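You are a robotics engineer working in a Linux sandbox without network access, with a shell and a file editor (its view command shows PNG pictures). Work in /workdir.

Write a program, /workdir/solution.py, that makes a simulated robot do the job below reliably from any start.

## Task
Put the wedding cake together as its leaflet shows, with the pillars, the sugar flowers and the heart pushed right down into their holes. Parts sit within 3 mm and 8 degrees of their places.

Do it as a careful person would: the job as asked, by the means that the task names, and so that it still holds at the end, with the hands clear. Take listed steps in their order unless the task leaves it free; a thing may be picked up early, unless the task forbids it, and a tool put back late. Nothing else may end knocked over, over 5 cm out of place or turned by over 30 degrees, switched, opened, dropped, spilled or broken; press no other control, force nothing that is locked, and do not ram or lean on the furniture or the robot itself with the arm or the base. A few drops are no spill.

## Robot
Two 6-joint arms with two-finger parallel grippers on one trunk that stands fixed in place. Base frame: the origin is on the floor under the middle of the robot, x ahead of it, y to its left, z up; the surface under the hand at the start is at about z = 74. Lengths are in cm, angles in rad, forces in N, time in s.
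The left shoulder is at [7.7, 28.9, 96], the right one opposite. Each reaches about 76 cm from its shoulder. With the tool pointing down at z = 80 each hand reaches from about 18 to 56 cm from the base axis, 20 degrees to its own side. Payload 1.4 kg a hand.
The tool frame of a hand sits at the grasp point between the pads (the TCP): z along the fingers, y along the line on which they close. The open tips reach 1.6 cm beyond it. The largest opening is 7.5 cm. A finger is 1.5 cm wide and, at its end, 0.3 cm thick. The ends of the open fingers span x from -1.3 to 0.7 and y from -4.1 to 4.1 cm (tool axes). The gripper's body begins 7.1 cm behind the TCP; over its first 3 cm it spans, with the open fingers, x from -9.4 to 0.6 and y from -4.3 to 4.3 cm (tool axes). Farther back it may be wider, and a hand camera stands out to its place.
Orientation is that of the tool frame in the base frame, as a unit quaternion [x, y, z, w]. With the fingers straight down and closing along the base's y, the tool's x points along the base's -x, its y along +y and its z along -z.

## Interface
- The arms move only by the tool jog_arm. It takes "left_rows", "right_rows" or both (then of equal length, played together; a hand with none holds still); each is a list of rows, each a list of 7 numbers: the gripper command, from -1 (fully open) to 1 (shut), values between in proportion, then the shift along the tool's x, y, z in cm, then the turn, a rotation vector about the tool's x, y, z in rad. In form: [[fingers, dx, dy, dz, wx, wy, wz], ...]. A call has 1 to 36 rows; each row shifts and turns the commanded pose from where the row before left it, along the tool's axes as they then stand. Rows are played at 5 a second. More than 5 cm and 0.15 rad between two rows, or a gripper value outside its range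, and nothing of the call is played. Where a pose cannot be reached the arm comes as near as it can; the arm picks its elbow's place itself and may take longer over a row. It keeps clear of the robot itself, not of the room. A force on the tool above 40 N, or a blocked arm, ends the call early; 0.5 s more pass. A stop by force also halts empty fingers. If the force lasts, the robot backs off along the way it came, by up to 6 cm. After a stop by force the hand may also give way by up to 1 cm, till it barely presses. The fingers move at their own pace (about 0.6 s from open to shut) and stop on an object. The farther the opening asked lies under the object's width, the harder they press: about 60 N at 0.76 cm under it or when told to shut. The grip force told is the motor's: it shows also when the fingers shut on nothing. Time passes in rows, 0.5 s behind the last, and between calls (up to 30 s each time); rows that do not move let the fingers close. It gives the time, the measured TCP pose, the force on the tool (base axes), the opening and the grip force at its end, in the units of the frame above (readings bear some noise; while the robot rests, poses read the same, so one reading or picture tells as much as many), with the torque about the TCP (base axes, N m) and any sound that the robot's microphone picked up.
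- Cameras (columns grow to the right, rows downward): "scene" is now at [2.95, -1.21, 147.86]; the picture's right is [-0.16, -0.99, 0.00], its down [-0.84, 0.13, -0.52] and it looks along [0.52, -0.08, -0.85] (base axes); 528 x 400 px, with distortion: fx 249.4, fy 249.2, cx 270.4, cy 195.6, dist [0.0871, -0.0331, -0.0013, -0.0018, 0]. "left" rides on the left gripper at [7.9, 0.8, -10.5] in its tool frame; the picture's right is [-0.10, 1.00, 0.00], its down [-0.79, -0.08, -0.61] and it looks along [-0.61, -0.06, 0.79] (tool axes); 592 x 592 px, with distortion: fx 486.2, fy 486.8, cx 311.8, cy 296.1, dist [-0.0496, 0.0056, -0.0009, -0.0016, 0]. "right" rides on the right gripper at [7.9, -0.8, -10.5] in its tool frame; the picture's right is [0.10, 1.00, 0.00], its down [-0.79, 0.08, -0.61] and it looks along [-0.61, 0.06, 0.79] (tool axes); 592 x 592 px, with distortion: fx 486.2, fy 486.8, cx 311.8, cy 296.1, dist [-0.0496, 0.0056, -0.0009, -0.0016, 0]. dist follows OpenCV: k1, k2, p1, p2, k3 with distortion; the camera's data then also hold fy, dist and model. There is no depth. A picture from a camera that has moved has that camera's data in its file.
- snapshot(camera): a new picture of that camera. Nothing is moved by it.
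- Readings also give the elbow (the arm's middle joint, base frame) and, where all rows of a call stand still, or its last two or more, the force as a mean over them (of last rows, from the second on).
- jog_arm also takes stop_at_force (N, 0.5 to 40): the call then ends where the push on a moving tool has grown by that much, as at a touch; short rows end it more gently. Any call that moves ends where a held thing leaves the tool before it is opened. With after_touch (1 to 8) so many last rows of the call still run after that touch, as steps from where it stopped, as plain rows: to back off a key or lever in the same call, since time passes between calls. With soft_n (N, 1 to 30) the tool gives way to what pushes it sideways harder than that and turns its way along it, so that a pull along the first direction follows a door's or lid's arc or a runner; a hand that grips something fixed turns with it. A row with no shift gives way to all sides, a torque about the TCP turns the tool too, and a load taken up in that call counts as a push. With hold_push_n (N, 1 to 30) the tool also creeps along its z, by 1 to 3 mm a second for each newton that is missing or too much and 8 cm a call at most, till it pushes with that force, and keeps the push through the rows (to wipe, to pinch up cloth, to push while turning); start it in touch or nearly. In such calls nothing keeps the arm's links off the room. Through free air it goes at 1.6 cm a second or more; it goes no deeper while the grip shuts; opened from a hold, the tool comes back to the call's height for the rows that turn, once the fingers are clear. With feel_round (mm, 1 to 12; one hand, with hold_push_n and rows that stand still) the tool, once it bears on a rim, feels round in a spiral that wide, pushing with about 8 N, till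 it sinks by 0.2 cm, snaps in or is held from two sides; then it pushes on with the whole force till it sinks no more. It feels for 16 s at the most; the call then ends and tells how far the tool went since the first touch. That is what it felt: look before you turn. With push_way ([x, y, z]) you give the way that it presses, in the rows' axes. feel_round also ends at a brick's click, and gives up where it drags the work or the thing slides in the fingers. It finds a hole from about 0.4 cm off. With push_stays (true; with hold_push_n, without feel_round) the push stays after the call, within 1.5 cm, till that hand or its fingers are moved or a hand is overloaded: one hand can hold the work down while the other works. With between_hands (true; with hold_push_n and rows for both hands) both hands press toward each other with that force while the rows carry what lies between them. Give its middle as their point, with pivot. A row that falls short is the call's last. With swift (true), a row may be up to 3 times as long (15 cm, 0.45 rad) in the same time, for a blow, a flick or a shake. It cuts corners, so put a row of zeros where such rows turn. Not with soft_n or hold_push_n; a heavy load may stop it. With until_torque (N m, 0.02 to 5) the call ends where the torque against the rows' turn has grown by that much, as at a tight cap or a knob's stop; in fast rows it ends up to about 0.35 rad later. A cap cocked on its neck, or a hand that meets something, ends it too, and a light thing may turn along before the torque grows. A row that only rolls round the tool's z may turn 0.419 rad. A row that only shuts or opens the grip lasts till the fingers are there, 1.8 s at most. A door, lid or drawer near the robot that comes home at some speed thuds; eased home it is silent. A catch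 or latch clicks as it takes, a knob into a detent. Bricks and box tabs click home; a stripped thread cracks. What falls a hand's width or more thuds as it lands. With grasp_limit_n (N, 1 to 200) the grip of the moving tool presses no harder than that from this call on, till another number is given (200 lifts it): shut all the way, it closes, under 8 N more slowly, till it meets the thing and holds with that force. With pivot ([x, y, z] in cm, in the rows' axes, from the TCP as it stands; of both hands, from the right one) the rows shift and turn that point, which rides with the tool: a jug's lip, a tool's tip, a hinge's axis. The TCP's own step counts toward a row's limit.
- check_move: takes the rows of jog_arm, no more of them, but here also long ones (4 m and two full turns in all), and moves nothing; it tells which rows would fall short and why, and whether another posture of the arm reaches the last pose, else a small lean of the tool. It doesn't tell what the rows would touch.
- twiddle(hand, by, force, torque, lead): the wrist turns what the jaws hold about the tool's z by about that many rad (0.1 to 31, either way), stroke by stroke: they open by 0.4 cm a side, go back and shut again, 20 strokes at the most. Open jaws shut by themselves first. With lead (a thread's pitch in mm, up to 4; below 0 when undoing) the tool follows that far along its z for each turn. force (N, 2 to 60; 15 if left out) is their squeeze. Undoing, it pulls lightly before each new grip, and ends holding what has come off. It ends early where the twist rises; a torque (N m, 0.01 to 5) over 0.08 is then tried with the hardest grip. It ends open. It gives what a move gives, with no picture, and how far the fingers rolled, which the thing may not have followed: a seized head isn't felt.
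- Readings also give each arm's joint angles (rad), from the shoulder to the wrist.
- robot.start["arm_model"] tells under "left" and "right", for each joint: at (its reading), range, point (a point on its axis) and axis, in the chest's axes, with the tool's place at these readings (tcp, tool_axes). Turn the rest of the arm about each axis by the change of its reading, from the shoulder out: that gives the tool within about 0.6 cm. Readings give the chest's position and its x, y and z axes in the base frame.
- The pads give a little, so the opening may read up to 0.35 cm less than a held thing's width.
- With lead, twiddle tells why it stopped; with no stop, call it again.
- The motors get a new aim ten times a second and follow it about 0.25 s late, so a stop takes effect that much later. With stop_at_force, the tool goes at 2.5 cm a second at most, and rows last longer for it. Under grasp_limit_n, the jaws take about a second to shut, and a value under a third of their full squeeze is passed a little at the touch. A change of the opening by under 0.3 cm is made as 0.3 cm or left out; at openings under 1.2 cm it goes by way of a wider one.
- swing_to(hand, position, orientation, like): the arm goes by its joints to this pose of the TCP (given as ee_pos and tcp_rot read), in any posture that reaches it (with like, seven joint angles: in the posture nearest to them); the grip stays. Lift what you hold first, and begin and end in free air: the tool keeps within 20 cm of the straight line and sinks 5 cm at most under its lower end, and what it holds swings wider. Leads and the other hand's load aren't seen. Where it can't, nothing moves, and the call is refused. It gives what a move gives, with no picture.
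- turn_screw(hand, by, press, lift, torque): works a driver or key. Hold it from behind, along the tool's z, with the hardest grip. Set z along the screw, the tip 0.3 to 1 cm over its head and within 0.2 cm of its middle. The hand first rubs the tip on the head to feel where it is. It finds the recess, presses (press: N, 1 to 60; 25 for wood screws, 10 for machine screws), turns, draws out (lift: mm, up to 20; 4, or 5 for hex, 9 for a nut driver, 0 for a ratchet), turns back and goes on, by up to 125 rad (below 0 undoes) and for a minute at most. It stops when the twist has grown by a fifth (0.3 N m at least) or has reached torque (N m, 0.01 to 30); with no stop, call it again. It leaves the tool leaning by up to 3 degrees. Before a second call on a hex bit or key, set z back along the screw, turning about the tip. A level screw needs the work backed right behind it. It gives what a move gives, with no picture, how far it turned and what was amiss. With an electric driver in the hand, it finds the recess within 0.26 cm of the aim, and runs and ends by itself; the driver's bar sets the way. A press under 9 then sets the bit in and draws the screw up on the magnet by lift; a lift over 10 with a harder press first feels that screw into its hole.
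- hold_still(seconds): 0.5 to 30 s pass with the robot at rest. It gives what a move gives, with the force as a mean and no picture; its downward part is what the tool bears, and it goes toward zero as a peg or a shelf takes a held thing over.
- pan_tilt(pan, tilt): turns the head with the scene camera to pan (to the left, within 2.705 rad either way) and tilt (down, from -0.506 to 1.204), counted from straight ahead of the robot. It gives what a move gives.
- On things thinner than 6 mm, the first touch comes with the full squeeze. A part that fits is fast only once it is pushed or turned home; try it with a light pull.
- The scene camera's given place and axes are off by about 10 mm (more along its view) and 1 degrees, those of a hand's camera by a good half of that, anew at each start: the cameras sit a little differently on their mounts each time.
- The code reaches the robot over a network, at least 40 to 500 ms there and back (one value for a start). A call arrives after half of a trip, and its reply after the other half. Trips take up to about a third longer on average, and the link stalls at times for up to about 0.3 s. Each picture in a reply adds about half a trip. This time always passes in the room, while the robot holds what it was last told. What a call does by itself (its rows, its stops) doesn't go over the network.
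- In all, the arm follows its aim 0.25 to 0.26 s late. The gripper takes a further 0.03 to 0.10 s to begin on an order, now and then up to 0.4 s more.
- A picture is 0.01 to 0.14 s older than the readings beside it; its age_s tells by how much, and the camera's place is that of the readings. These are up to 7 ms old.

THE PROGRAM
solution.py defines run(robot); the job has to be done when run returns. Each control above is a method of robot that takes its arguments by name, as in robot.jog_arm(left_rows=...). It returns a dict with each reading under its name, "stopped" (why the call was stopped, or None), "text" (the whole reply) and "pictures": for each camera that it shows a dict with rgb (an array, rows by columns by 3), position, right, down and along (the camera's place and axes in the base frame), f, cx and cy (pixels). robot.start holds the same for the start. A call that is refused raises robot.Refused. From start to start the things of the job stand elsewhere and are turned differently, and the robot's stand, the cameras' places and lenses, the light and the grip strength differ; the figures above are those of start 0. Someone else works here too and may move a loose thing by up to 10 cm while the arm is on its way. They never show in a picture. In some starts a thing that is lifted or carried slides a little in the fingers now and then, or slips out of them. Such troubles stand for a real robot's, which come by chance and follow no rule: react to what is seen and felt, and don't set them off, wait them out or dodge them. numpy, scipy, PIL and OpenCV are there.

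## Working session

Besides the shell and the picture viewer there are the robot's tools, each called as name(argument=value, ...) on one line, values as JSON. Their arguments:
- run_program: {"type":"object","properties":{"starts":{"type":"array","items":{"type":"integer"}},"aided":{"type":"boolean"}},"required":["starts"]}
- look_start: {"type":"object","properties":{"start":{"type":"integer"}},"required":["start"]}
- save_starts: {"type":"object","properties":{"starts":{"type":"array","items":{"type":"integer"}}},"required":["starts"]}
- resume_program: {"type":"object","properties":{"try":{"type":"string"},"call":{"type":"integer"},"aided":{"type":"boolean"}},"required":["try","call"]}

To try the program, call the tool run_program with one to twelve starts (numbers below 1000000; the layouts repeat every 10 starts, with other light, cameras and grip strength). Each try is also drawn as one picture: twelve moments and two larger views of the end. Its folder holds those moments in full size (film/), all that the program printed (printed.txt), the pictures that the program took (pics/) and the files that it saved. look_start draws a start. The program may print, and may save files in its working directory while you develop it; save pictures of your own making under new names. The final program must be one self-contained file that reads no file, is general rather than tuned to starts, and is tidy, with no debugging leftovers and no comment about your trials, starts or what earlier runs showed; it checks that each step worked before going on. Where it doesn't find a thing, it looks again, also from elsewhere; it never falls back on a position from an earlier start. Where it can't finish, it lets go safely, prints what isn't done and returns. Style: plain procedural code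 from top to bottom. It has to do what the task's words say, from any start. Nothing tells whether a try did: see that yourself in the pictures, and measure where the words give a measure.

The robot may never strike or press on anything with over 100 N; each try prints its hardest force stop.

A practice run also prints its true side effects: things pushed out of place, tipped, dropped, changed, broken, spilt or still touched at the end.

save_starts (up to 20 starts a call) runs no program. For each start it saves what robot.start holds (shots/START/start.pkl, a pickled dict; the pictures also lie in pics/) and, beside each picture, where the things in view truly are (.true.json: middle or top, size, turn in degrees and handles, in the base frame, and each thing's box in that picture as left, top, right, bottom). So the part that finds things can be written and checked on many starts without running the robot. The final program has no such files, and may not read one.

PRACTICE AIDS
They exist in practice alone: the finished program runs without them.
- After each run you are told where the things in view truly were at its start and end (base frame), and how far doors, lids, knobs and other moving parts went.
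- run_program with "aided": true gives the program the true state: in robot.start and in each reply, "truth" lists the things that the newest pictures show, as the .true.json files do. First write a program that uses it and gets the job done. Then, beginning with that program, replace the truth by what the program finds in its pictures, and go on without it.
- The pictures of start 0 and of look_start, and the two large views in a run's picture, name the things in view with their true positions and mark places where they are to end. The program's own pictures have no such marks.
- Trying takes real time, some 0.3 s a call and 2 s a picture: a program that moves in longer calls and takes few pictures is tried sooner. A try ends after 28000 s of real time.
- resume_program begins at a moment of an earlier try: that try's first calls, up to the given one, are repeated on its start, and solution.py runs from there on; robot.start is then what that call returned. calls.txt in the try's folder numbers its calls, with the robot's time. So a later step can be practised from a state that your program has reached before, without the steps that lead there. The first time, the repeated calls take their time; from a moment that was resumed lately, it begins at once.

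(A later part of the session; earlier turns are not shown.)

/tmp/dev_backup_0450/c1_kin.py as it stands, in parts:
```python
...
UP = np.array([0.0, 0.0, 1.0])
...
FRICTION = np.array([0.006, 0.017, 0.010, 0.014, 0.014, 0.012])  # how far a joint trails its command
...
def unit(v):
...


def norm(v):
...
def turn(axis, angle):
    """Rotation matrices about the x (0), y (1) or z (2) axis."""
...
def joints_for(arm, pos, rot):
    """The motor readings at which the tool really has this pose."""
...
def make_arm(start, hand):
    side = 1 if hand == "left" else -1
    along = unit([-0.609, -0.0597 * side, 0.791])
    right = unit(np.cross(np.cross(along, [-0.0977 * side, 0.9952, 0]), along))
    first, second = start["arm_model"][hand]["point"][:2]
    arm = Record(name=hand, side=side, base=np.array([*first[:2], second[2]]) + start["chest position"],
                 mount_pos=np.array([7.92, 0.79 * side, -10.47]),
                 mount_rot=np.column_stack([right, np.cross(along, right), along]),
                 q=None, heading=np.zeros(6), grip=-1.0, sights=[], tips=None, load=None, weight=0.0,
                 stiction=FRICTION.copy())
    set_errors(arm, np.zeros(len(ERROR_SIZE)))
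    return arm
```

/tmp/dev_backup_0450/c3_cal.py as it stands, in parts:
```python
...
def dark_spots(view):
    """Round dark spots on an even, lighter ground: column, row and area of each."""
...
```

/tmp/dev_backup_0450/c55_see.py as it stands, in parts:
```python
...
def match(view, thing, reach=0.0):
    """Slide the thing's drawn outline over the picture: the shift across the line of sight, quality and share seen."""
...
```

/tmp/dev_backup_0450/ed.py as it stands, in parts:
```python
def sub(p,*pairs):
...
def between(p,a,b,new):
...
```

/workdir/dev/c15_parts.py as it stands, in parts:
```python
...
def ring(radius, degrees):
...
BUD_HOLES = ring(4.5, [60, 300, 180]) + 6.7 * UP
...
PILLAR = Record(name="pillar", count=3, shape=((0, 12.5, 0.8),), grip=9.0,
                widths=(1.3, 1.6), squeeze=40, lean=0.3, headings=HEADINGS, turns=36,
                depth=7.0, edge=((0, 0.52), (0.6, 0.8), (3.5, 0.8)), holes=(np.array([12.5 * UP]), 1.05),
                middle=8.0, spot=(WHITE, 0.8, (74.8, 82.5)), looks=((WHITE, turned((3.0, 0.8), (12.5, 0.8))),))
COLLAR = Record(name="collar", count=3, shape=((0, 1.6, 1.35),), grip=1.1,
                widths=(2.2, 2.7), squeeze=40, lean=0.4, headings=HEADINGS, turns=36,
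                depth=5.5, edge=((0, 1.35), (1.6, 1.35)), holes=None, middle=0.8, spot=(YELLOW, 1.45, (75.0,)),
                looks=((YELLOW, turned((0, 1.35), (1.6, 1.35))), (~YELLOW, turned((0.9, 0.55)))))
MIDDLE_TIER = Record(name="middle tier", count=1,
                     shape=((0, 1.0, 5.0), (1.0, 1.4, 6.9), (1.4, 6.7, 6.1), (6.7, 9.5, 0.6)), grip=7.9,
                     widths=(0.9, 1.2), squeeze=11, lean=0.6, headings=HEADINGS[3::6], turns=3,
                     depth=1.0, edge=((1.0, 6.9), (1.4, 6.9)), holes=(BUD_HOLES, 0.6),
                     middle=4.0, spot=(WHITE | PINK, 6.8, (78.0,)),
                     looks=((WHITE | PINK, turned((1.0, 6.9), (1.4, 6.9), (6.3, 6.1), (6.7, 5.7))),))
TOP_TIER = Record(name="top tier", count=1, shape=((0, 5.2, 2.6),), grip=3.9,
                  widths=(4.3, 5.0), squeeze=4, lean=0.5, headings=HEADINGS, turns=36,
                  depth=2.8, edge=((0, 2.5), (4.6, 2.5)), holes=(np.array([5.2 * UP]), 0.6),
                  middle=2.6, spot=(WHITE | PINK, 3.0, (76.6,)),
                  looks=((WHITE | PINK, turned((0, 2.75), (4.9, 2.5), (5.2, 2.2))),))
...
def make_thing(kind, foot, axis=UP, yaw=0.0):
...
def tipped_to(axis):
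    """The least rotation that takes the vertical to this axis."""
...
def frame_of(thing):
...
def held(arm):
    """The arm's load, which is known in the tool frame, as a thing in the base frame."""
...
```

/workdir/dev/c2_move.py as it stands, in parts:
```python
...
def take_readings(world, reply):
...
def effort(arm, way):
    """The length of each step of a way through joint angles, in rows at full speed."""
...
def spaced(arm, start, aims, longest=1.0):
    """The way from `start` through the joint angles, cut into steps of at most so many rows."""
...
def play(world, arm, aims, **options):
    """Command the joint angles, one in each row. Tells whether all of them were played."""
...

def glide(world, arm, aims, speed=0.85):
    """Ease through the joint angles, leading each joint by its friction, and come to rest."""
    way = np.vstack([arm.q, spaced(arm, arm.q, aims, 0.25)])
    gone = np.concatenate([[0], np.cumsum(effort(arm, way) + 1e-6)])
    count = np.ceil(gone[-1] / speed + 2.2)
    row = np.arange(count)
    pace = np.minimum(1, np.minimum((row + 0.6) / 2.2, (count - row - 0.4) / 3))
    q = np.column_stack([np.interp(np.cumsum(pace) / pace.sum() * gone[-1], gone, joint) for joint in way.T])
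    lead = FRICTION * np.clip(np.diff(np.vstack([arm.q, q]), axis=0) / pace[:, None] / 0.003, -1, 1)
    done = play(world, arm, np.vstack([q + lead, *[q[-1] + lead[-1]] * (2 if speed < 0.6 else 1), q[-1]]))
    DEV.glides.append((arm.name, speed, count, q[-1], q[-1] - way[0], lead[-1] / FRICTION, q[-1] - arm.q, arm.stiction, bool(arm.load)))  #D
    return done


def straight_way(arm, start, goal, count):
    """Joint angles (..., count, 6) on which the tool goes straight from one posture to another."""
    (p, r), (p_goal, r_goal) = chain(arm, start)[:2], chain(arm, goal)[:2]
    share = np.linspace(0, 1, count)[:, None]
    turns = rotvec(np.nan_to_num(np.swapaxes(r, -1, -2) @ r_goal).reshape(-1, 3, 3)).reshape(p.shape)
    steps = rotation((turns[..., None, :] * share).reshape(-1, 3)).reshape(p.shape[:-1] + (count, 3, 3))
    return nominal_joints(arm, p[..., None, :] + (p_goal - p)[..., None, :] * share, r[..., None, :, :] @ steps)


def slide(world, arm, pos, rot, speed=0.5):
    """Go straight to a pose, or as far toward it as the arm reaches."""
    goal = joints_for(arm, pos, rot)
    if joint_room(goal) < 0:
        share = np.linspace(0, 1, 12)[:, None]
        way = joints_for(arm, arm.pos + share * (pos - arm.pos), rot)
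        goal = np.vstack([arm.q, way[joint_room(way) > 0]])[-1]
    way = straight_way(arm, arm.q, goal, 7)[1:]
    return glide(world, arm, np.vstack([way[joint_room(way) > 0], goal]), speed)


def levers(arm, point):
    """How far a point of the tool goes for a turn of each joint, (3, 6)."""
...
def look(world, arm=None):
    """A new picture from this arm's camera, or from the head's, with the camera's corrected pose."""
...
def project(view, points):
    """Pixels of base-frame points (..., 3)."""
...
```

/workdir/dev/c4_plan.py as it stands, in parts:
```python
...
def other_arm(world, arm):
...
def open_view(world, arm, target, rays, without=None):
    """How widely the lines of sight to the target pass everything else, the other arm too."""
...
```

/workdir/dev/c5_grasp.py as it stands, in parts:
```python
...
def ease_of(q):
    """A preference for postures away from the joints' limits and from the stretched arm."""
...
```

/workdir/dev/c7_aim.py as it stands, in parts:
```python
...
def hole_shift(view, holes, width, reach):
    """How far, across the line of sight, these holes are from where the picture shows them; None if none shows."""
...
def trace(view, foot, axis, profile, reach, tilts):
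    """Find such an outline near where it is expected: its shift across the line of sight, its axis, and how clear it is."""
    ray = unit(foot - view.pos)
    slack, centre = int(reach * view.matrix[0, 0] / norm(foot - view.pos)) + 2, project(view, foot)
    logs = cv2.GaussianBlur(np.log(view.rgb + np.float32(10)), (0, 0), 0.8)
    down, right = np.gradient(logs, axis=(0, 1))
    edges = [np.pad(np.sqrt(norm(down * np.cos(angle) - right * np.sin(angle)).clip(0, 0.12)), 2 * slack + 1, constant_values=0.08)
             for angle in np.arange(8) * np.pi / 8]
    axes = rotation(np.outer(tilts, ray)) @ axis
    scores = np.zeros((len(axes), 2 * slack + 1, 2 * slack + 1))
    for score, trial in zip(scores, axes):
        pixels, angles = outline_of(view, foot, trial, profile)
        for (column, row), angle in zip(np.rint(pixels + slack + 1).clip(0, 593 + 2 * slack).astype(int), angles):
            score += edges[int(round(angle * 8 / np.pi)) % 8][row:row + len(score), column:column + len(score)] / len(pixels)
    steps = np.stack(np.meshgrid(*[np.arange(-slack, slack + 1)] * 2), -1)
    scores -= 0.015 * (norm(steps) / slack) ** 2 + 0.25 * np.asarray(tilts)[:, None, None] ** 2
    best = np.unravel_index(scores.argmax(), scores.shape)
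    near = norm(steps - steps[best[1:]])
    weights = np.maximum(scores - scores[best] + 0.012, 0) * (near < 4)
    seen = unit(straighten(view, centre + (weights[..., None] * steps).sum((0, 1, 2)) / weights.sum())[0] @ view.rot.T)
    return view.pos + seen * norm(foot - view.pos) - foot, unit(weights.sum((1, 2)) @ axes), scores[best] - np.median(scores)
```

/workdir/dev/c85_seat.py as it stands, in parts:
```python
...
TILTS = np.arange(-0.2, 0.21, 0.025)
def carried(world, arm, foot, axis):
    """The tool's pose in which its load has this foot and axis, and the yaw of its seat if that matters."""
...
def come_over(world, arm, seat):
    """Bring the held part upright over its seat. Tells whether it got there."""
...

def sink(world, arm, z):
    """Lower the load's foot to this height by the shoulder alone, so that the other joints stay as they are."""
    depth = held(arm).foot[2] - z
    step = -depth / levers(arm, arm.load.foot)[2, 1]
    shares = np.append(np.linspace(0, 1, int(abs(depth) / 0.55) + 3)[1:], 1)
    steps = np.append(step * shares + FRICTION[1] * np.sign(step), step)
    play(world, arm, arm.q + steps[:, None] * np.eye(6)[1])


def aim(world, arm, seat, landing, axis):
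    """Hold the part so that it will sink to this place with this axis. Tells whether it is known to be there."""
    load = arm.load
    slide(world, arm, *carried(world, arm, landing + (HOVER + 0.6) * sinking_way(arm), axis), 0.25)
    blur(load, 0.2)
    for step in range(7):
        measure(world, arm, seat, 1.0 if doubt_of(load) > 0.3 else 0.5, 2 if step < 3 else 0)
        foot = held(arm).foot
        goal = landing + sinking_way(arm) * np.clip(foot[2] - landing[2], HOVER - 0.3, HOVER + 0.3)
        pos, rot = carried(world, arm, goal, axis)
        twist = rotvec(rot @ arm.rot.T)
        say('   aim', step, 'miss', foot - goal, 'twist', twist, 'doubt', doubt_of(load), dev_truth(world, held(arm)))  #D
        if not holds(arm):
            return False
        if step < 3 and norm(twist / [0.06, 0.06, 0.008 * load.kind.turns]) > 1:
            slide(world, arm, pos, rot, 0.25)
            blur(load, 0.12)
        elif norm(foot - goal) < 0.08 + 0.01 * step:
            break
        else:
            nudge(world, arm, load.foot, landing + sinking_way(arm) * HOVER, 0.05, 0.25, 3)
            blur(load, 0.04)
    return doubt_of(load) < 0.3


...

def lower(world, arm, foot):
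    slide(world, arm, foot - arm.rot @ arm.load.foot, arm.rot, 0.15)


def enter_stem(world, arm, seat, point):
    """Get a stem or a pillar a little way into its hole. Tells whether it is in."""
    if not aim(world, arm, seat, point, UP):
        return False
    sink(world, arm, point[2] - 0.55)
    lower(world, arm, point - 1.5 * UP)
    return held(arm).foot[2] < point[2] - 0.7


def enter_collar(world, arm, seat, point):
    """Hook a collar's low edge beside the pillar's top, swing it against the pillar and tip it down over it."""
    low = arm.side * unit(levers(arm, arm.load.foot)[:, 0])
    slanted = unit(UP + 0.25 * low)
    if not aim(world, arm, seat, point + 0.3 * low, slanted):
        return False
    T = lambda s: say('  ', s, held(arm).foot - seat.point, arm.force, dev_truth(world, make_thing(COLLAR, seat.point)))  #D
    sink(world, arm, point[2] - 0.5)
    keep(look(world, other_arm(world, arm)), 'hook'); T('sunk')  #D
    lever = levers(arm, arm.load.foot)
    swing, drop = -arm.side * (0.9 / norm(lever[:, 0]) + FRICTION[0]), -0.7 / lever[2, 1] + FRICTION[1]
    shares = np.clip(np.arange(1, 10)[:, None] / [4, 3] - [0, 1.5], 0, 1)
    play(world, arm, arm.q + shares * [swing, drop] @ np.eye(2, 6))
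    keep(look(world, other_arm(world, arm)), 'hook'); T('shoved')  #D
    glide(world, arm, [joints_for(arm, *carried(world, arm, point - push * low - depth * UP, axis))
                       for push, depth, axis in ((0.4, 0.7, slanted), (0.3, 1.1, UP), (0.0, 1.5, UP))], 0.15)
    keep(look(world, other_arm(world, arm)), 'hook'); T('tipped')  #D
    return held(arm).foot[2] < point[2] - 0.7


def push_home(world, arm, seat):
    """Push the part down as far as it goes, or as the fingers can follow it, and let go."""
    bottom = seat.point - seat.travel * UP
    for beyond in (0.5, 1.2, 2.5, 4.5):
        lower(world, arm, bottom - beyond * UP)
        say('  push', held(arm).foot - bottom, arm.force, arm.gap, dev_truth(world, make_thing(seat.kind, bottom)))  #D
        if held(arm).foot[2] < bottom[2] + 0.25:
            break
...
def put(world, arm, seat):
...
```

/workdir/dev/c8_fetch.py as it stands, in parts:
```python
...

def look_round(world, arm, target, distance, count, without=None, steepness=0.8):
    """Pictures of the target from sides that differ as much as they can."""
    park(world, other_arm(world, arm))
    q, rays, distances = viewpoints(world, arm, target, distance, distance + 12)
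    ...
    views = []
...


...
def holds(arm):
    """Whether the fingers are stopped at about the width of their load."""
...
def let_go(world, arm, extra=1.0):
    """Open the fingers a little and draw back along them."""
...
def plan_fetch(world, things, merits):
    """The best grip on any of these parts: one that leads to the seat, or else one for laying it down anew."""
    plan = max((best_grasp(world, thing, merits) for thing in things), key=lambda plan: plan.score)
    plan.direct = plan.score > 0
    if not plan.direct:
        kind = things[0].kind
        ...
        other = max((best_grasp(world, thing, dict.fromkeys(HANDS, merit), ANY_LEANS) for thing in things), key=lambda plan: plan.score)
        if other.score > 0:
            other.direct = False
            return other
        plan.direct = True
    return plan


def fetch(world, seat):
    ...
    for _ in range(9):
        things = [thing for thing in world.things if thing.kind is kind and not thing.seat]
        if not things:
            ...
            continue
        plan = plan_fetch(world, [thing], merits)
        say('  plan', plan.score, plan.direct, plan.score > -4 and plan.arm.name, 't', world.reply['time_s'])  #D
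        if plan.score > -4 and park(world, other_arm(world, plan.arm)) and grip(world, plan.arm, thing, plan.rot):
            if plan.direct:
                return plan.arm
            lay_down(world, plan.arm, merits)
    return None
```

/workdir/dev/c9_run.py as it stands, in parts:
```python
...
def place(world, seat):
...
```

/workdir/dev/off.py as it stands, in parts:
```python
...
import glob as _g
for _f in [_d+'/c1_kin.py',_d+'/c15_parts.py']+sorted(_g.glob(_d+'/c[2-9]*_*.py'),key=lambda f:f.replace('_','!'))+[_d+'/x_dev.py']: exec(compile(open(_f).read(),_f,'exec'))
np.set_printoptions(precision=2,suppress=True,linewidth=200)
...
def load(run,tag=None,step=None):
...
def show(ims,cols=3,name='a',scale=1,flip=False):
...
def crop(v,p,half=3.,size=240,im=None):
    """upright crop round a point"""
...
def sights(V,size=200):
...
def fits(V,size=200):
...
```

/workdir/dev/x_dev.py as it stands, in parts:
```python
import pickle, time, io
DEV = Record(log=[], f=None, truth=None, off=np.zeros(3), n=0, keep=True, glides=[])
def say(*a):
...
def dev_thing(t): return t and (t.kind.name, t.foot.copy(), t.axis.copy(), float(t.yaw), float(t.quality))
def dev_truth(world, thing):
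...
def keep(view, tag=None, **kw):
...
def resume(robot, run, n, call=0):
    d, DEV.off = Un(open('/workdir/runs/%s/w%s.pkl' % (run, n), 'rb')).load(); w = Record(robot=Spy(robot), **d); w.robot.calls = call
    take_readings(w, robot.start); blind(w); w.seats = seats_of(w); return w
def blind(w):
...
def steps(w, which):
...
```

```bash
cd /workdir; python3 - <<'E'
exec(open('/workdir/dev/ed.py').read())
sub('c1_kin.py','stiction=FRICTION.copy())','stiction=FRICTION.copy(), trail=np.array([FRICTION, FRICTION]))')
between('c2_move.py','def glide(','def straight_way','''def lead_of(arm, way):
    """How far the command has to be ahead of each joint as it turns this way (-1 to 1)."""
    return way * np.where(way > 0, *arm.trail)


def glide(world, arm, aims, speed=0.85, touching=False):
    """Ease through the joint angles, leading each joint by its friction, which is learned in free air."""
    way = np.vstack([arm.q, spaced(arm, arm.q, aims, 0.25)])
    gone = np.concatenate([[0], np.cumsum(effort(arm, way) + 1e-6)])
    count = np.ceil(gone[-1] / speed + 2.2)
    row = np.arange(count)
    pace = np.minimum(1, np.minimum((row + 0.6) / 2.2, (count - row - 0.4) / 3))
    q = np.column_stack([np.interp(np.cumsum(pace) / pace.sum() * gone[-1], gone, joint) for joint in way.T])
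    turning = np.clip(np.diff(np.vstack([arm.q, q]), axis=0) / pace[:, None] / 0.003, -1, 1)
    led = q + lead_of(arm, turning)
    if not play(world, arm, np.vstack([led, led[-1], led[-1], q[-1]])):
        return False
    DEV.glides.append((arm.name, speed, count, q[-1], q[-1] - way[0], turning[-1], q[-1] - arm.q, arm.trail, bool(arm.load)))  #D
    if not touching:
        short = np.array([[1], [-1]]) * np.clip(q[-1] - arm.q, -0.01, 0.01) * (turning[-3:].mean(0) == [[1], [-1]])
        arm.trail = np.clip(arm.trail + 0.3 * short, 0.2 * FRICTION, 2.4 * FRICTION)
    return True


''')
sub('c2_move.py','def slide(world, arm, pos, rot, speed=0.5):','def slide(world, arm, pos, rot, speed=0.5, touching=False):','goal]), speed)','goal]), speed, touching)')
between('c85_seat.py','def sink(','def aim(','''def sink(world, arm, z, press):
    """Lower the load's foot to this height and press on a little, by the shoulder alone so that it keeps its aim."""
    for extra in (0.0, 0.4):
        depth = held(arm).foot[2] - z + press + extra
        step = -depth / levers(arm, arm.load.foot)[2, 1]
        shares = np.append(np.linspace(0, 1, int(abs(depth) / 0.55) + 3)[1:], [1, 1])
        play(world, arm, arm.q + np.outer(np.append(step * shares + arm.trail[0, 1], step), np.eye(6)[1]))
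        if held(arm).foot[2] < z + 0.12:
            break


''')
sub('c85_seat.py','sink(world, arm, point[2] - 0.55)','sink(world, arm, point[2], 0.45)','sink(world, arm, point[2] - 0.5)','sink(world, arm, point[2] - 0.1, 0.35)',
'+ FRICTION[0]), -0.7 / lever[2, 1] + FRICTION[1]','+ arm.trail[:, 0].max()), -0.6 / lever[2, 1] + arm.trail[0, 1]',
'(0.0, 1.5, UP))], 0.15)','(0.0, 1.3, UP))], 0.15, touching=True)','arm.rot, 0.15)','arm.rot, 0.15, touching=True)','return held(arm).foot[2] < point[2] - 0.7\n\n\ndef push','return held(arm).foot[2] < point[2] - 0.6\n\n\ndef push')
sub('x_dev.py','    take_readings(w, robot.start); blind(w); w.seats',"    for a in w.arms.values(): a.trail = getattr(a, 'trail', np.array([[.006, .026, .008, .014, .014, .012], [.006, .024, .019, .018, .014, .012]]))\n    take_readings(w, robot.start); blind(w); w.seats")
E
cat > dev/e32.py <<'E'
def run(robot):
    w = resume(robot, '037_start32', 61, 377); seat = w.seats[6]; DEV.n = 6
    arm = w.arms['left']
    out = unit(arm.rot[:, 2] * [1, 1, 0]); low = arm.side * unit(levers(arm, arm.load.foot)[:, 0])
    for a, b in ((.2, 0), (0, .2), (0, -.2), (.3, 0), (-.3, 0), (0.1, 0)):
        ok = enter_collar(w, arm, seat, seat.point + a * out + b * low); say('TRY', (a, b), ok, arm.gap, arm.trail * 1000)
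        slide(w, arm, arm.pos + (seat.point[2] + 1.2 - held(arm).foot[2]) * UP, arm.rot, .2)
    say('RESULT', put(w, arm, seat))
    steps(w, range(7, 9))
E
./mk dev/e32.py
```

```text
(no output)
```

resume_program(try="037_start32", call=377, aided=true)

```text
start 32: the program ran to its end; ended at 1135 s after 246 calls; force stops 0; side effects: none; picture: runs/038_start32/film.png
truly, at the start (base frame, cm): bottom cake tier middle [45.5, -5.0, 78.1], turned -90.0 degrees; middle cake tier middle [54.3, 17.5, 78.7], turned -75.0 degrees; top cake tier middle [39.0, 44.4, 76.6], turned -39.0 degrees; cake pillar middle [44.7, 33.6, 80.7], turned -94.0 degrees; pillar collar middle [28.5, 3.5, 74.8], turned -63.0 degrees; cake pillar middle [50.7, 33.1, 80.7], turned -94.0 degrees; pillar collar middle [27.7, -13.3, 74.8], turned -153.0 degrees; cake pillar middle [56.7, 32.7, 80.7], turned -94.0 degrees; pillar collar middle [37.6, 23.7, 74.8], turned -106.0 degrees; sugar rose middle [28.5, -42.4, 76.2], turned -42.0 degrees; sugar rose middle [51.3, -49.3, 76.2], turned 26.0 degrees; sugar rose middle [29.4, -50.6, 76.1], turned -25.0 degrees; sugar rose middle [26.7, -19.2, 76.2], turned -113.0 degrees; sugar rose middle [43.6, -55.1, 75.3], turned -152.0 degrees; sugar rose middle [43.8, -49.7, 76.2], turned 21.0 degrees; sugar rosebud middle [27.0, -37.7, 76.0], turned 91.0 degrees
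truly, at the end (base frame, cm): bottom cake tier middle [45.5, -5.0, 78.1], turned -90.0 degrees; middle cake tier middle [54.3, 17.5, 78.7], turned -75.0 degrees; cake pillar middle [50.1, -5.1, 81.4], turned -123.0 degrees; pillar collar middle [50.2, -5.1, 83.0], turned -92.0 degrees; cake pillar middle [43.2, -1.1, 81.4], turned -145.0 degrees; cake pillar middle [43.3, -9.0, 81.4], turned -130.0 degrees; pillar collar middle [43.3, -8.9, 83.0], turned -171.0 degrees; sugar rose middle [28.5, -42.4, 76.2], turned -42.0 degrees; sugar rose middle [29.4, -50.6, 76.1], turned -25.0 degrees; sugar rose middle [52.6, -1.0, 82.0], turned -71.0 degrees; sugar rose middle [43.6, -55.1, 75.3], turned -152.0 degrees; sugar rose middle [52.6, -9.1, 82.0], turned 70.0 degrees; sugar rosebud middle [27.0, -37.7, 76.0], turned 91.0 degrees; sugar rosebud middle [49.7, -30.9, 76.0], turned -165.0 degrees; sugar rosebud middle [27.1, -30.2, 76.0], turned -90.0 degrees; large sugar rose middle [45.6, -5.0, 82.4], turned 155.0 degrees
```

```bash
cd /workdir; W=150 dev/lg 0 "TRY|sunk|tipped|CRASH|!!|Error"; dev/lg | sed -n '/CHECKPOINT 7/,$p' | grep -v "last look\|at grip" | cut -c1-170
```

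```text
   sunk [.26 .05 -.05] [-4.30 2.70 -.70] (T [.38 .20 -.10] tilt 14 yaw -165.00)
   tipped [.17 -.13 -1.25] [3.10 -3.40 .80] (T [.08 -.20 -1.30] tilt 2 yaw -165.00)
TRY (0.20 0) True 2.58 [6.43 27.22 8.00 14.00 15.74 12.00 6.00 24.00 17.27 18.00 14.00 11.05]
   sunk [.38 .53 -.15] [-3.90 3.20 -.70] (T [.48 .40 -.10] tilt 12 yaw -165.00)
   tipped [.26 -.02 -1.16] [-1.70 .40 -.90] (T [.08 -.20 -1.20] tilt 2 yaw -166.00)
TRY (0 0.20) True 2.58 [6.91 27.22 8.00 11.00 16.85 12.00 6.00 24.00 14.27 18.00 14.00 10.68]
   sunk [.10 .18 -.11] [2.00 -1.80 1.50] (T [.18 .20 -.20] tilt 11 yaw -165.00)
   tipped [.11 -.11 -1.11] [.90 -1.00 3.10] (T [-.02 -.20 -1.20] tilt 2 yaw -165.00)
TRY (0 -0.20) True 2.58 [7.31 27.22 8.00 10.93 17.35 12.00 6.00 24.00 12.86 18.00 14.00 10.97]
   sunk [.35 -.03 -.04] [-2.00 1.10 .20] (T [.48 -.00 .00] tilt 11 yaw -165.00)
   tipped [.48 -.83 -.16] [.60 1.20 4.50] (T [.38 -.90 -.10] tilt 4 yaw -166.00)
TRY (0.30 0) False 2.58 [7.41 27.76 8.00 7.93 17.11 12.00 6.00 26.95 10.28 18.00 14.00 10.26]
   sunk [.28 .46 -.07] [-2.50 1.20 .00] (T [.38 .40 -.10] tilt 10 yaw -166.00)
   tipped [-.00 .27 -1.59] [2.30 -2.60 .40] (T [-.12 -.00 -1.70] tilt 2 yaw -167.00)
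TRY (-0.30 0) True 2.58 [7.64 28.56 9.66 8.01 16.13 12.00 6.00 27.87 10.95 17.43 14.00 10.43]
   sunk [.23 .11 -.06] [-1.50 1.50 -.20] (T [.48 .20 -.10] tilt 11 yaw -166.00)
   tipped [.06 -.04 -1.72] [1.40 -.60 -1.30] (T [-.02 -.20 -1.70] tilt 2 yaw -166.00)
TRY (0.10 0) True 2.58 [8.32 29.13 9.66 8.25 17.86 12.00 6.00 28.05 13.95 17.43 14.00 9.00]
   sunk [.29 .30 -.06] [-2.10 1.50 .50] (T [.38 .50 -.10] tilt 12 yaw -167.00)
   tipped [.00 -.08 -1.62] [1.60 -1.60 .00] (T [-.12 -.10 -1.70] tilt 4 yaw -168.00)
=== CHECKPOINT 7 call 525 t 929.60 cpu 10.68
FETCH rose [51.78 -.73 82.20] left:[-9.30 -9.10 1.80 1.60 1.30 1.20 1.10 1.00] right:[-9.30 1.50 1.70 1.50 1.20 -9.40 -.20 -9.70]
  inspect left (rose [25.82 -19.20 74.12] [.00 .00 1.00] 0.00 0.66) was [26.09 -19.01 77.34] (T [.17 .18 -.12] tilt 1 yaw -113.00)
  plan 3.94 True left t 957.50
  lifted gap 2.67 lean 0.52 pinch [-.20 .00 .90] (T [-.05 .15 -.25] tilt 1 yaw -113.00)
  over (1.54 -29.67) t 977.00
    sight l [.02 .07 -.03] 0.23 moved [-.12 .05 -.18] tip [-.05 -.16 1.30] axis [.01 .00 1.00]
  watch ([.23 .86 -.45] 27.88 2.03) t 984.80
    sight r [-.06 .03 .02] 0.16 moved [-.20 .15 .20] tip [-.24 -.01 1.52] axis [.05 -.01 1.00]
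   aim 0 miss [-.50 .16 .12] twist [-.01 -.05 .00] doubt 0.03 (T [.04 -.05 -.12] tilt 2 yaw -72.00)
    sight l [.06 .18 -.06] 0.22 moved [.04 .10 -.03] tip [.16 -.05 1.21] axis [.04 -.01 1.00]
    sight r [-.06 .03 .02] 0.10 moved [-.42 .10 -.02] tip [-.11 .09 1.25] axis [.04 -.01 1.00]
   aim 1 miss [-.35 .25 .00] twist [-.01 -.04 -.00] doubt 0.03 (T [.34 -.15 -.15] tilt 1 yaw -72.00)
    sight l [.05 .15 -.05] 0.21 moved [.07 -.03 .10] tip [.23 -.14 1.34] axis [.03 .00 1.00]
    sight r [-.06 .03 .02] 0.11 moved [.32 -.02 .15] tip [.41 -.22 1.36] axis [.05 -.00 1.00]
   aim 2 miss [.16 -.04 .00] twist [-.00 -.05 -.00] doubt 0.03 (T [.09 -.16 -.25] tilt 1 yaw -72.00)
    sight l [.05 .14 -.05] 0.21 moved [-.04 -.01 -.05] tip [.25 -.15 1.26] axis [.05 -.01 1.00]
    sight r [-.06 .03 .02] 0.12 moved [.14 -.14 -.19] tip [.35 -.22 1.17] axis [.02 -.00 1.00]
   aim 3 miss [.13 -.07 .00] twist [-.00 -.02 .00] doubt 0.03 (T [.11 -.06 -.17] tilt 1 yaw -72.00)
    sight l [.08 .18 -.04] 0.22 moved [.01 .02 -.01] tip [.22 -.17 1.10] axis [.02 -.01 1.00]
    sight r [-.06 .03 .02] 0.13 moved [.01 -.02 -.02] tip [.23 -.18 1.09] axis [.04 -.01 1.00]
   aim 4 miss [.02 -.04 .00] twist [-.01 -.04 .00] doubt 0.03 (T [-.01 -.08 -.08] tilt 1 yaw -72.00)
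  TAP 0 [-.14 .09 -1.56] IN 2.64 [-3.20 1.20 -.50] t 1008.00 (T [.01 -.12 -.03] tilt 2 yaw -72.00)
  push [-.10 .00 .09] [.70 -.10 -.40] 2.64 (T [.11 -.09 .00] tilt 1 yaw -71.00)
  quality 0.57 1.00
  SITS [.48 -.09 .09] (T [.11 -.09 .00] tilt 0 yaw -71.00)
RESULT 7 rose True
=== CHECKPOINT 8 call 569 t 1013.80 cpu 21.66
FETCH rose [51.83 -8.83 82.20] left:[-9.30 -9.10 -9.00 1.50 1.10 -9.40 -9.60 -9.70] right:[1.40 1.70 1.70 1.60 1.40 1.20 1.00 .30]
  inspect right (rose [50.80 -49.12 78.37] [.00 .00 -1.00] 0.00 0.37) was [49.30 -48.59 77.31] (T [-.21 .00 .03] tilt 180 yaw 26.00)
  plan 2.93 False right t 1035.60
  lifted gap 2.70 lean -2.44 pinch [.10 .00 1.17] (T [.05 .21 .18] tilt 179 yaw 24.00)
  lay down (rose [29.73 -11.29 74.23] [-.16 .92 .36] 1.75 0.00) score 2.20 tilt 105.00 n 54 [.13 .12 .15]
  inspect right (rose [43.29 -49.61 74.06] [.00 .00 1.00] 0.00 0.60) was [43.51 -49.71 77.36] (T [-.20 .09 -.06] tilt 0 yaw 21.00)
  plan 3.93 True right t 1090.00
  lifted gap 2.70 lean 0.52 pinch [-.16 .00 1.09] (T [-.30 .25 -.13] tilt 2 yaw 21.00)
  over (1.92 20.33) t 1111.10
    sight r [-.01 -.02 -.02] 0.24 moved [-.17 .05 -.17] tip [-.00 -.08 1.39] axis [.01 -.01 1.00]
  watch ([-.17 -.88 -.45] 25.49 2.07) t 1121.00
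    sight l [-.00 -.02 .03] 0.15 moved [-.11 -.02 .08] tip [-.16 -.17 1.43] axis [.01 -.01 1.00]
   aim 0 miss [-.48 -.32 .03] twist [-.01 -.01 .00] doubt 0.04 (T [.01 -.10 -.03] tilt 2 yaw 71.00)
    sight r [-.04 .11 .01] 0.23 moved [.00 .11 .06] tip [.23 .16 1.33] axis [-.00 -.03 1.00]
    sight l [-.00 -.02 .03] 0.12 moved [.01 -.00 -.00] tip [.24 .16 1.32] axis [.00 -.03 1.00]
   aim 1 miss [-.06 .02 .00] twist [-.03 -.00 -.00] doubt 0.03 (T [.02 -.09 -.02] tilt 2 yaw 71.00)
  TAP 0 [.08 -.03 -1.39] IN 2.70 [.90 -.20 .10] t 1128.80 (T [-.07 -.02 -.01] tilt 2 yaw 71.00)
  push [.11 .02 .06] [2.20 .60 3.00] 2.70 (T [.06 -.09 .00] tilt 1 yaw 70.00)
  quality 0.61 1.00
  SITS [.01 -.06 .12] (T [.06 -.09 .00] tilt 0 yaw 70.00)
RESULT 8 rose True
=== CHECKPOINT 9 call 623 t 1134.50 cpu 30.04
```

```bash
cd /workdir; dev/o <<'E'
V=load('038_start32','sight',[7,8])
S=load('038_start32','sits')
I=load('038_start32','inspect last',[8])
show(sights(V[:4]+V[5:10:2]+V[10:],200)+fits(S+I[:4],200),6)
E
```

```text
(no output)
```

View /workdir/v/a.png

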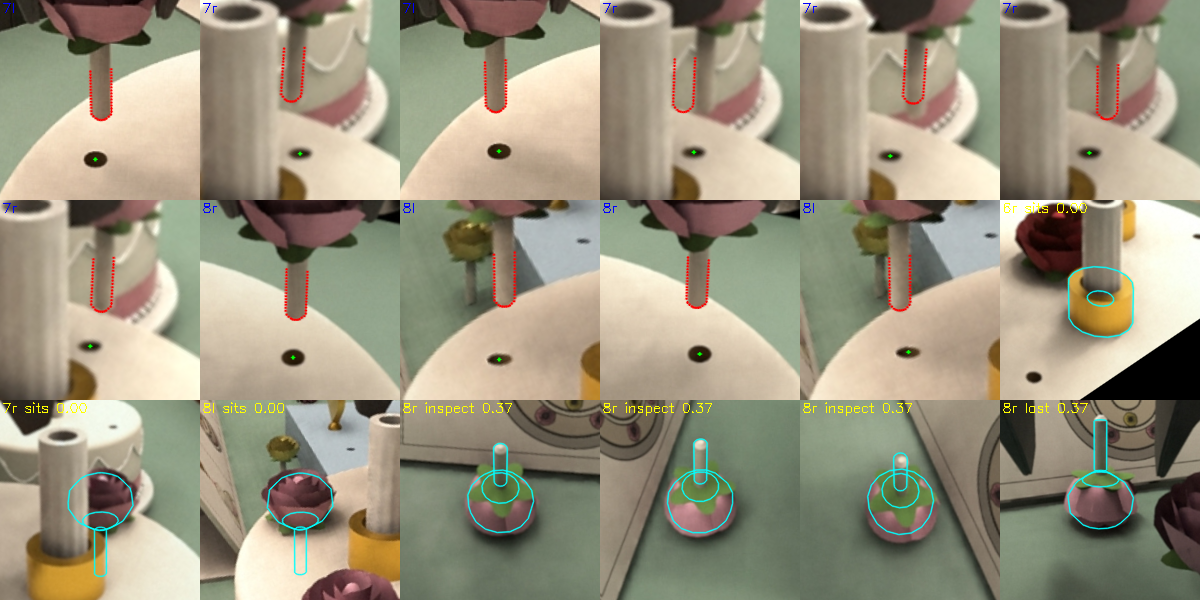

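```bash
cd /workdir; python3 - <<'E'
exec(open('/workdir/dev/ed.py').read())
sub('c7_aim.py','scores -= 0.015 * (norm(steps)','scores -= 0.035 * (norm(steps)')
sub('c85_seat.py','''6 * np.minimum(open_view(world, watcher, target, rays), 0.45) - 0.07 * distances + 0.5 * ease_of(q) \\
''','''np.interp(room, (-2, 0.45, 1.3), (-12, 2, 3)) - 0.07 * distances + 0.5 * ease_of(q) \\
''','''    scores = np.interp''','''    room = np.minimum(open_view(world, watcher, target, rays), open_view(world, watcher, target + UP, rays) + 0.3)
    scores = np.interp''')
between('c85_seat.py','def lower(',None,'''def lower(world, arm, foot):
    slide(world, arm, foot - arm.rot @ arm.load.foot, arm.rot, 0.15, touching=True)


def push_home(world, arm, seat):
    """Push the part down, harder each time, till it is as deep as it should be."""
    bottom = seat.point - seat.travel * UP
    for beyond in (0.5, 1.2, 2.5, 4.5):
        lower(world, arm, bottom - beyond * UP)
        say('  push', held(arm).foot - bottom, arm.force, arm.gap, dev_truth(world, make_thing(seat.kind, bottom)))  #D
        if held(arm).foot[2] < bottom[2] + 0.2:
            break


def fit_stem(world, arm, seat, point):
    """Put a stem or a pillar into its hole. Tells whether it went in."""
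    if not aim(world, arm, seat, point, UP):
        return False
    sink(world, arm, point[2], 0.45)
    lower(world, arm, point - 1.3 * UP)
    say('  probe', held(arm).foot - seat.point, arm.force, dev_truth(world, held(arm)))  #D
    if held(arm).foot[2] > point[2] - 0.6:
        return False
    push_home(world, arm, seat)
    return True


def fit_collar(world, arm, seat, point):
    """Hook a collar's low edge beside the pillar's top, swing it against the pillar and tip it down over it."""
    low = arm.side * unit(levers(arm, arm.load.foot)[:, 0])
    slanted = unit(UP + 0.25 * low)
    if not aim(world, arm, seat, point + 0.3 * low - 0.07 * unit(arm.rot[:, 2] * [1, 1, 0]), slanted):
        return False
    sink(world, arm, point[2] - 0.1, 0.35)
    say('  sunk', held(arm).foot - seat.point, dev_truth(world, make_thing(COLLAR, seat.point)))  #D
    lever = levers(arm, arm.load.foot)
    swing, drop = -arm.side * (0.9 / norm(lever[:, 0]) + arm.trail[:, 0].max()), -0.6 / lever[2, 1] + arm.trail[0, 1]
    shares = np.clip(np.arange(1, 10)[:, None] / [4, 3] - [0, 1.5], 0, 1)
    play(world, arm, arm.q + shares * [swing, drop] @ np.eye(2, 6))
    glide(world, arm, [joints_for(arm, *carried(world, arm, point - push * low - depth * UP, axis))
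                       for push, depth, axis in ((0.4, 0.7, slanted), (0.3, 1.1, UP), (0.0, 1.3, UP))], 0.15, touching=True)
    say('  tipped', held(arm).foot - seat.point, arm.force, dev_truth(world, held(arm)))  #D
    if held(arm).foot[2] > point[2] - 0.6:
        return False
    push_home(world, arm, seat)
    return True


def fit_middle_tier(world, arm, seat, point):
    """Slant the tier and put two pegs into their pillars, then let it tip level between loosened fingers."""
    low = max(unit(BUD_HOLES * [1, 1, 0]) @ turn(2, world.cake[2]).T, key=lambda way: abs(way @ arm.rot[:, 1]))
    slanted = unit(UP + 0.17 * low)
    landing = point + 2.3 * (low - tipped_to(slanted) @ low)
    if not aim(world, arm, seat, landing, slanted):
        return False
    T = lambda s: (keep(look(world, other_arm(world, arm)), 'tier'), say('  ', s, held(arm).foot - landing, arm.force, arm.gap, dev_truth(world, make_thing(MIDDLE_TIER, seat.point - UP))))  #D
    sink(world, arm, landing[2] - 0.65, 0.15)
    T('sunk')  #D
    if held(arm).foot[2] > landing[2] - 0.4:
        return False
    pos, rot, arm.weight = arm.pos, arm.rot, 0.0
    leaning_on = arm.q + joints_for(arm, pos + low, rot) - joints_for(arm, pos, rot)
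    play(world, arm, [leaning_on])
    T('preload')  #D
    arm.grip = 1 - 1.45 / 3.75
    play(world, arm, [leaning_on] * 14)
    T('caged')  #D
    slide(world, arm, pos - low, rot, 0.15, touching=True)
    T('level')  #D
    return True


def fit_top_tier(world, arm, seat, point):
    """Rest the top tier's hole lightly on the dowel, down which it slides by itself."""
    if not aim(world, arm, seat, point, UP):
        return False
    sink(world, arm, point[2], 0.25)
    keep(look(world, other_arm(world, arm)), 'tier'); say('  sunk', held(arm).foot - seat.point, arm.force, dev_truth(world, make_thing(TOP_TIER, seat.point)))  #D
    return True


def sits(world, eye, thing):
    """Whether this hand's camera shows the part down in its place."""
    view = look(world, eye)
    view.pos = view.pos + (0 if world.view_shift is None else world.view_shift)
    if thing.kind is PILLAR:
        shift = hole_shift(view, [thing.foot + 12.5 * UP], 1.05, 1.2)
    elif thing.kind in (MIDDLE_TIER, TOP_TIER):
        shift, axis, clarity = trace(view, thing.foot, UP, thing.kind.edge, 1.2, TILTS)
        say('  axis', axis, float(clarity))  #D
        shift = shift if clarity > 0.06 and norm(axis[:2]) < 0.06 else None
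    else:
        shift, quality, _ = match(view, thing, 1.2)
        say('  quality', quality, _)  #D
        shift = shift if quality > 0.25 else None
    keep(view, 'sits', thing=dev_thing(thing)); say('  SITS', shift, dev_truth(world, thing))  #D
    return shift is not None and abs(shift[2]) < 0.35 and norm(shift) < 0.9


def put(world, arm, seat):
    kind = seat.kind
    if not come_over(world, arm, seat):
        return False
    fit = {COLLAR.name: fit_collar, MIDDLE_TIER.name: fit_middle_tier, TOP_TIER.name: fit_top_tier}.get(kind.name, fit_stem)
    for attempt in range(DEV.tries):
        aside = ring(0.11 * attempt ** 0.5 * (attempt > 1), [137.5 * attempt])[0]
        entered = fit(world, arm, seat, seat.point + aside)
        say('  TRY', attempt, held(arm).foot - seat.point, 'IN' if entered else 'out', arm.gap, 't', world.reply['time_s'])  #D
        if entered or not holds(arm):
            break
        world.watching = attempt % 2 == 0
    if not entered:
        return False
    let_go(world, arm, 2.5 if kind is MIDDLE_TIER else 1.0)
    thing = make_thing(kind, seat.point - kind.depth * UP, UP, world.cake[2])
    sits(world, other_arm(world, arm), thing)
    thing.seat = seat
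    world.things.append(thing)
    return True
''')
sub('x_dev.py','glides=[]','glides=[], tries=4')
between('c8_fetch.py','        plan = plan_fetch(world, [thing], merits)\n','        say(','''        plan = plan_fetch(world, [thing], merits)
        if not plan.direct and plan_fetch(world, loose(world, kind), merits).direct:
            continue
''')
sub('c8_fetch.py','things = [thing for thing in world.things if thing.kind is kind and not thing.seat]','things = loose(world, kind)','def look_round','''def loose(world, kind):
    return [thing for thing in world.things if thing.kind is kind and not thing.seat]


def look_round''','''        if other.score > 0:
            other.direct = False
            return other
        plan.direct = True
    return plan
''','''        if other.score > 0:
            other.direct = False
            return other
    return plan
''','''            if plan.direct:
                return plan.arm
''','''            if plan.fits:
                return plan.arm
''','    plan.direct = plan.score > 0\n','    plan.direct, plan.fits = plan.score > 0, True\n','other.direct = False','other.direct = other.fits = False')
E
cat > dev/e32.py <<'E'
def run(robot):
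    DEV.tries = 2
    steps(resume(robot, '038_start32', 9, 623), range(13, 15))
E
./mk dev/e32.py
```

```text
(no output)
```

resume_program(try="038_start32", call=623, aided=true)

```text
start 32: the program ran to its end; ended at 1281 s after 86 calls; force stops 0; side effects: cake mid is still touched; picture: runs/039_start32/film.png
truly, at the start (base frame, cm): bottom cake tier middle [45.5, -5.0, 78.1], turned -90.0 degrees; middle cake tier middle [54.3, 17.5, 78.7], turned -75.0 degrees; top cake tier middle [39.0, 44.4, 76.6], turned -39.0 degrees; cake pillar middle [44.7, 33.6, 80.7], turned -94.0 degrees; pillar collar middle [28.5, 3.5, 74.8], turned -63.0 degrees; cake pillar middle [50.7, 33.1, 80.7], turned -94.0 degrees; pillar collar middle [27.7, -13.3, 74.8], turned -153.0 degrees; cake pillar middle [56.7, 32.7, 80.7], turned -94.0 degrees; pillar collar middle [37.6, 23.7, 74.8], turned -106.0 degrees; sugar rose middle [28.5, -42.4, 76.2], turned -42.0 degrees; sugar rose middle [51.3, -49.3, 76.2], turned 26.0 degrees; sugar rose middle [29.4, -50.6, 76.1], turned -25.0 degrees; sugar rose middle [26.7, -19.2, 76.2], turned -113.0 degrees; sugar rose middle [43.6, -55.1, 75.3], turned -152.0 degrees; sugar rose middle [43.8, -49.7, 76.2], turned 21.0 degrees; sugar rosebud middle [27.0, -37.7, 76.0], turned 91.0 degrees
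truly, at the end (base frame, cm): bottom cake tier middle [45.5, -5.0, 78.1], turned -90.0 degrees; middle cake tier middle [46.7, -4.5, 92.1], turned -86.0 degrees; cake pillar middle [50.1, -5.0, 81.5], turned -124.0 degrees; pillar collar middle [50.1, -5.1, 83.0], turned -92.0 degrees; cake pillar middle [43.2, -1.0, 81.4], turned -145.0 degrees; pillar collar middle [43.2, -1.0, 83.0], turned -135.0 degrees; cake pillar middle [43.3, -9.0, 81.4], turned -130.0 degrees; pillar collar middle [43.3, -8.9, 83.0], turned -171.0 degrees; sugar rose middle [52.6, -1.0, 82.0], turned -71.0 degrees; sugar rose middle [52.6, -9.1, 82.0], turned 70.0 degrees; sugar rosebud middle [49.7, -30.9, 76.0], turned -165.0 degrees; large sugar rose middle [45.6, -5.0, 82.4], turned 155.0 degrees; flower holder middle [39.0, -32.5, 75.6], turned -90.0 degrees; leaflet middle [63.1, -39.5, 87.3], turned -90.0 degrees; pistachio mousse ring middle [85.0, -4.0, 92.1], turned 180.0 degrees; raspberry mousse ring middle [85.0, 8.0, 92.1], turned 180.0 degrees
```

```bash
cd /workdir; W=180 dev/lg
```

```text
=== CHECKPOINT 13 call 623 t 1134.70 cpu 0.95
FETCH middle tier [44.79 -4.82 87.70] left:[-9.30 -9.20 2.10 2.10 2.00 1.80 1.70 1.50] right:[-9.30 2.00 2.10 2.10 2.00 1.80 1.70 1.60]
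  inspect left (middle tier [53.58 17.88 73.96] [.00 .00 1.00] 0.00 0.88) was [53.51 17.74 77.97] (T [.00 -.20 -.01] tilt 0 yaw -75.00)
  yaw 14.68
  plan 3.98 True left t 1155.10
  last look [.02 -.03 .03] 0.89 0.64
  last look [.09 -.03 .12] 0.86 0.66
  at grip [-.06 .03 .00] [2.40 -.40 -.40]
  lifted gap 0.93 lean 0.52 pinch [-.20 -.00 1.04] (T [-.13 -.41 -.15] tilt 1 yaw -76.00)
  over (2.18 -29.67) t 1180.20
    turn -9.06 yaw -8.97 (T [-.15 .13 -.06] tilt 9 yaw -92.00)
  watch ([.46 .86 -.22] 25.77 2.61) t 1188.60
    sight r [-.03 -.02 -.14] 0.16 moved [-.22 .09 -.12] tip [-.42 .16 1.24] axis [.10 .13 .99]
  watch ([.89 -.30 -.33] 25.11 2.16) t 1196.50
    sight r [.01 .18 -.15] 0.07 moved [.07 -.29 .56] tip [-.45 .19 1.22] axis [.10 .13 .99]
  watch ([.94 -.01 -.34] 24.99 1.98) t 1200.50
    sight r [-.02 .11 -.05] 0.12 moved [.17 -.12 .59] tip [-.53 .04 1.55] axis [.09 .15 .98]
   aim 0 miss [-.66 .11 .00] twist [.02 .01 .16] doubt 0.05 (T [.18 .05 -.22] tilt 9 yaw -92.00)
    turn -2.22 yaw -1.90 (T [.07 .02 -.21] tilt 8 yaw -83.00)
    sight r [-.02 .11 -.05] 0.09 moved [.03 .04 .09] tip [.12 .37 1.25] axis [.09 .13 .99]
  watch ([.52 .83 -.21] 25.62 2.44) t 1209.50
    sight r [.15 -.12 -.10] 0.14 moved [-.07 -.01 -.27] tip [.05 .37 1.16] axis [.09 .13 .99]
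   aim 1 miss [-.04 .41 -.03] twist [-.01 .00 .04] doubt 0.05 (T [.13 .02 -.25] tilt 8 yaw -83.00)
    turn 0.03 yaw 0.44 (T [.13 .05 -.22] tilt 9 yaw -81.00)
    sight r [.15 -.12 -.10] 0.15 moved [-.04 -.02 -.21] tip [.15 .20 .86] axis [.08 .14 .99]
  watch ([.82 .50 -.26] 24.90 1.98) t 1217.20
    sight r [-.07 .05 -.10] 0.13 moved [.08 -.04 .20] tip [.07 .08 .94] axis [.08 .14 .99]
   aim 2 miss [-.03 .12 -.25] twist [-.00 .00 -.00] doubt 0.08 (T [.24 .15 -.22] tilt 9 yaw -81.00)
    turn 1.60 yaw 2.07 (T [.24 .13 -.26] tilt 9 yaw -81.00)
    sight r [-.07 .05 -.10] 0.14 moved [.08 -.08 .10] tip [.10 -.03 1.11] axis [.08 .15 .99]
   aim 3 miss [.00 .01 -.07] twist [.00 .00 -.03] doubt 0.08 (T [.23 .22 -.29] tilt 9 yaw -81.00)
   sunk [.09 -.05 .04] [-2.00 2.10 -4.00] 0.93 (T [.90 .80 1.15] tilt 8 yaw -82.00)
  TRY 0 [.10 -.02 .43] out 0.93 t 1227.30
    turn -2.80 yaw -2.29 (T [.29 .09 -.26] tilt 8 yaw -84.00)
    sight r [-.07 .05 -.10] 0.12 moved [.00 -.03 -.07] tip [.11 .03 1.95] axis [.08 .16 .98]
  watch ([-.02 .97 -.24] 26.30 2.37) t 1235.50
    sight r [-.01 -.01 -.02] 0.12 moved [.06 .02 .11] tip [.13 .07 1.96] axis [.06 .16 .99]
   aim 0 miss [-.01 .14 .18] twist [.01 .03 .04] doubt 0.05 (T [.39 -.00 -.25] tilt 8 yaw -84.00)
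    turn 0.97 yaw 1.07 (T [.48 -.01 -.25] tilt 8 yaw -81.00)
    sight r [-.01 -.01 -.02] 0.11 moved [.06 .03 .15] tip [-.07 .06 1.72] axis [.09 .14 .99]
  watch ([.83 .51 -.21] 25.67 2.45) t 1245.00
    sight r [.03 -.09 -.08] 0.13 moved [-.04 .09 .08] tip [-.08 .16 1.73] axis [.10 .13 .99]
   aim 1 miss [-.22 .23 .00] twist [-.01 -.01 -.01] doubt 0.05 (T [.42 -.09 -.31] tilt 8 yaw -81.00)
    turn -1.18 yaw -0.22 (T [.34 .00 -.37] tilt 8 yaw -81.00)
    sight r [.03 -.09 -.08] 0.13 moved [.01 -.01 .04] tip [.03 .06 1.39] axis [.09 .13 .99]
   aim 2 miss [-.09 .12 .00] twist [-.01 -.01 .01] doubt 0.06 (T [.33 .01 -.38] tilt 8 yaw -81.00)
    turn -0.27 yaw -0.50 (T [.35 .05 -.38] tilt 8 yaw -81.00)
    sight r [.03 -.09 -.08] 0.13 moved [-.00 .01 .02] tip [.00 .03 1.40] axis [.09 .13 .99]
   aim 3 miss [-.11 .08 .00] twist [-.01 -.01 .02] doubt 0.07 (T [.36 .04 -.38] tilt 8 yaw -81.00)
    turn 1.64 yaw 1.10 (T [.40 -.02 -.35] tilt 8 yaw -81.00)
    sight r [.03 -.09 -.08] 0.13 moved [-.02 .03 -.02] tip [.16 -.09 1.05] axis [.09 .13 .99]
   aim 4 miss [.06 -.05 -.13] twist [-.02 -.01 -.01] doubt 0.08 (T [.41 -.03 -.34] tilt 8 yaw -81.00)
    turn -4.13 yaw -2.96 (T [.52 -.06 -.38] tilt 8 yaw -83.00)
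    sight r [.03 -.09 -.08] 0.11 moved [-.00 .01 .02] tip [-.20 .18 .70] axis [.09 .15 .99]
   aim 5 miss [-.31 .22 -.49] twist [.01 .01 .05] doubt 0.09 (T [.60 -.18 -.38] tilt 8 yaw -83.00)
    turn 2.28 yaw -0.68 (T [.57 -.25 -.34] tilt 8 yaw -83.00)
    sight r [.03 -.09 -.08] 0.12 moved [.01 -.04 -.07] tip [-.03 .08 1.25] axis [.07 .17 .98]
   aim 6 miss [-.14 .12 .00] twist [.02 .01 .02] doubt 0.10 (T [.59 -.27 -.33] tilt 8 yaw -83.00)
   sunk [.12 -.11 -.38] [2.60 -1.10 -1.70] 0.93 (T [1.20 .40 .65] tilt 8 yaw -86.00)
  TRY 1 [.14 -.08 .01] out 0.93 t 1280.10
RESULT 13 middle tier False
```

```bash
cd /workdir; dev/o <<'E'
Y=load('039_start32','yaw'); V=load('039_start32','sight'); T=load('039_start32','tier')
ims=[]
for v in Y[:1]+Y[2:3]:
    t=th(v.thing); im=v.rgb.copy()
    for p in project(v,t.foot+BUD_HOLES@frame_of(t).T): cv2.circle(im,tuple(np.int32(p)),4,(0,255,0),1)
    for s in dark_spots(v): cv2.circle(im,tuple(np.int32(s[:2])),12,(255,0,0),1)
    ims.append(cv2.resize(im,(420,420)))
show(ims+sights([V[0],V[2],V[6]],420)+[crop(T[0],np.array([44.8,-4.8,88]),10,420)[0]],3)
E
```

```text
(no output)
```

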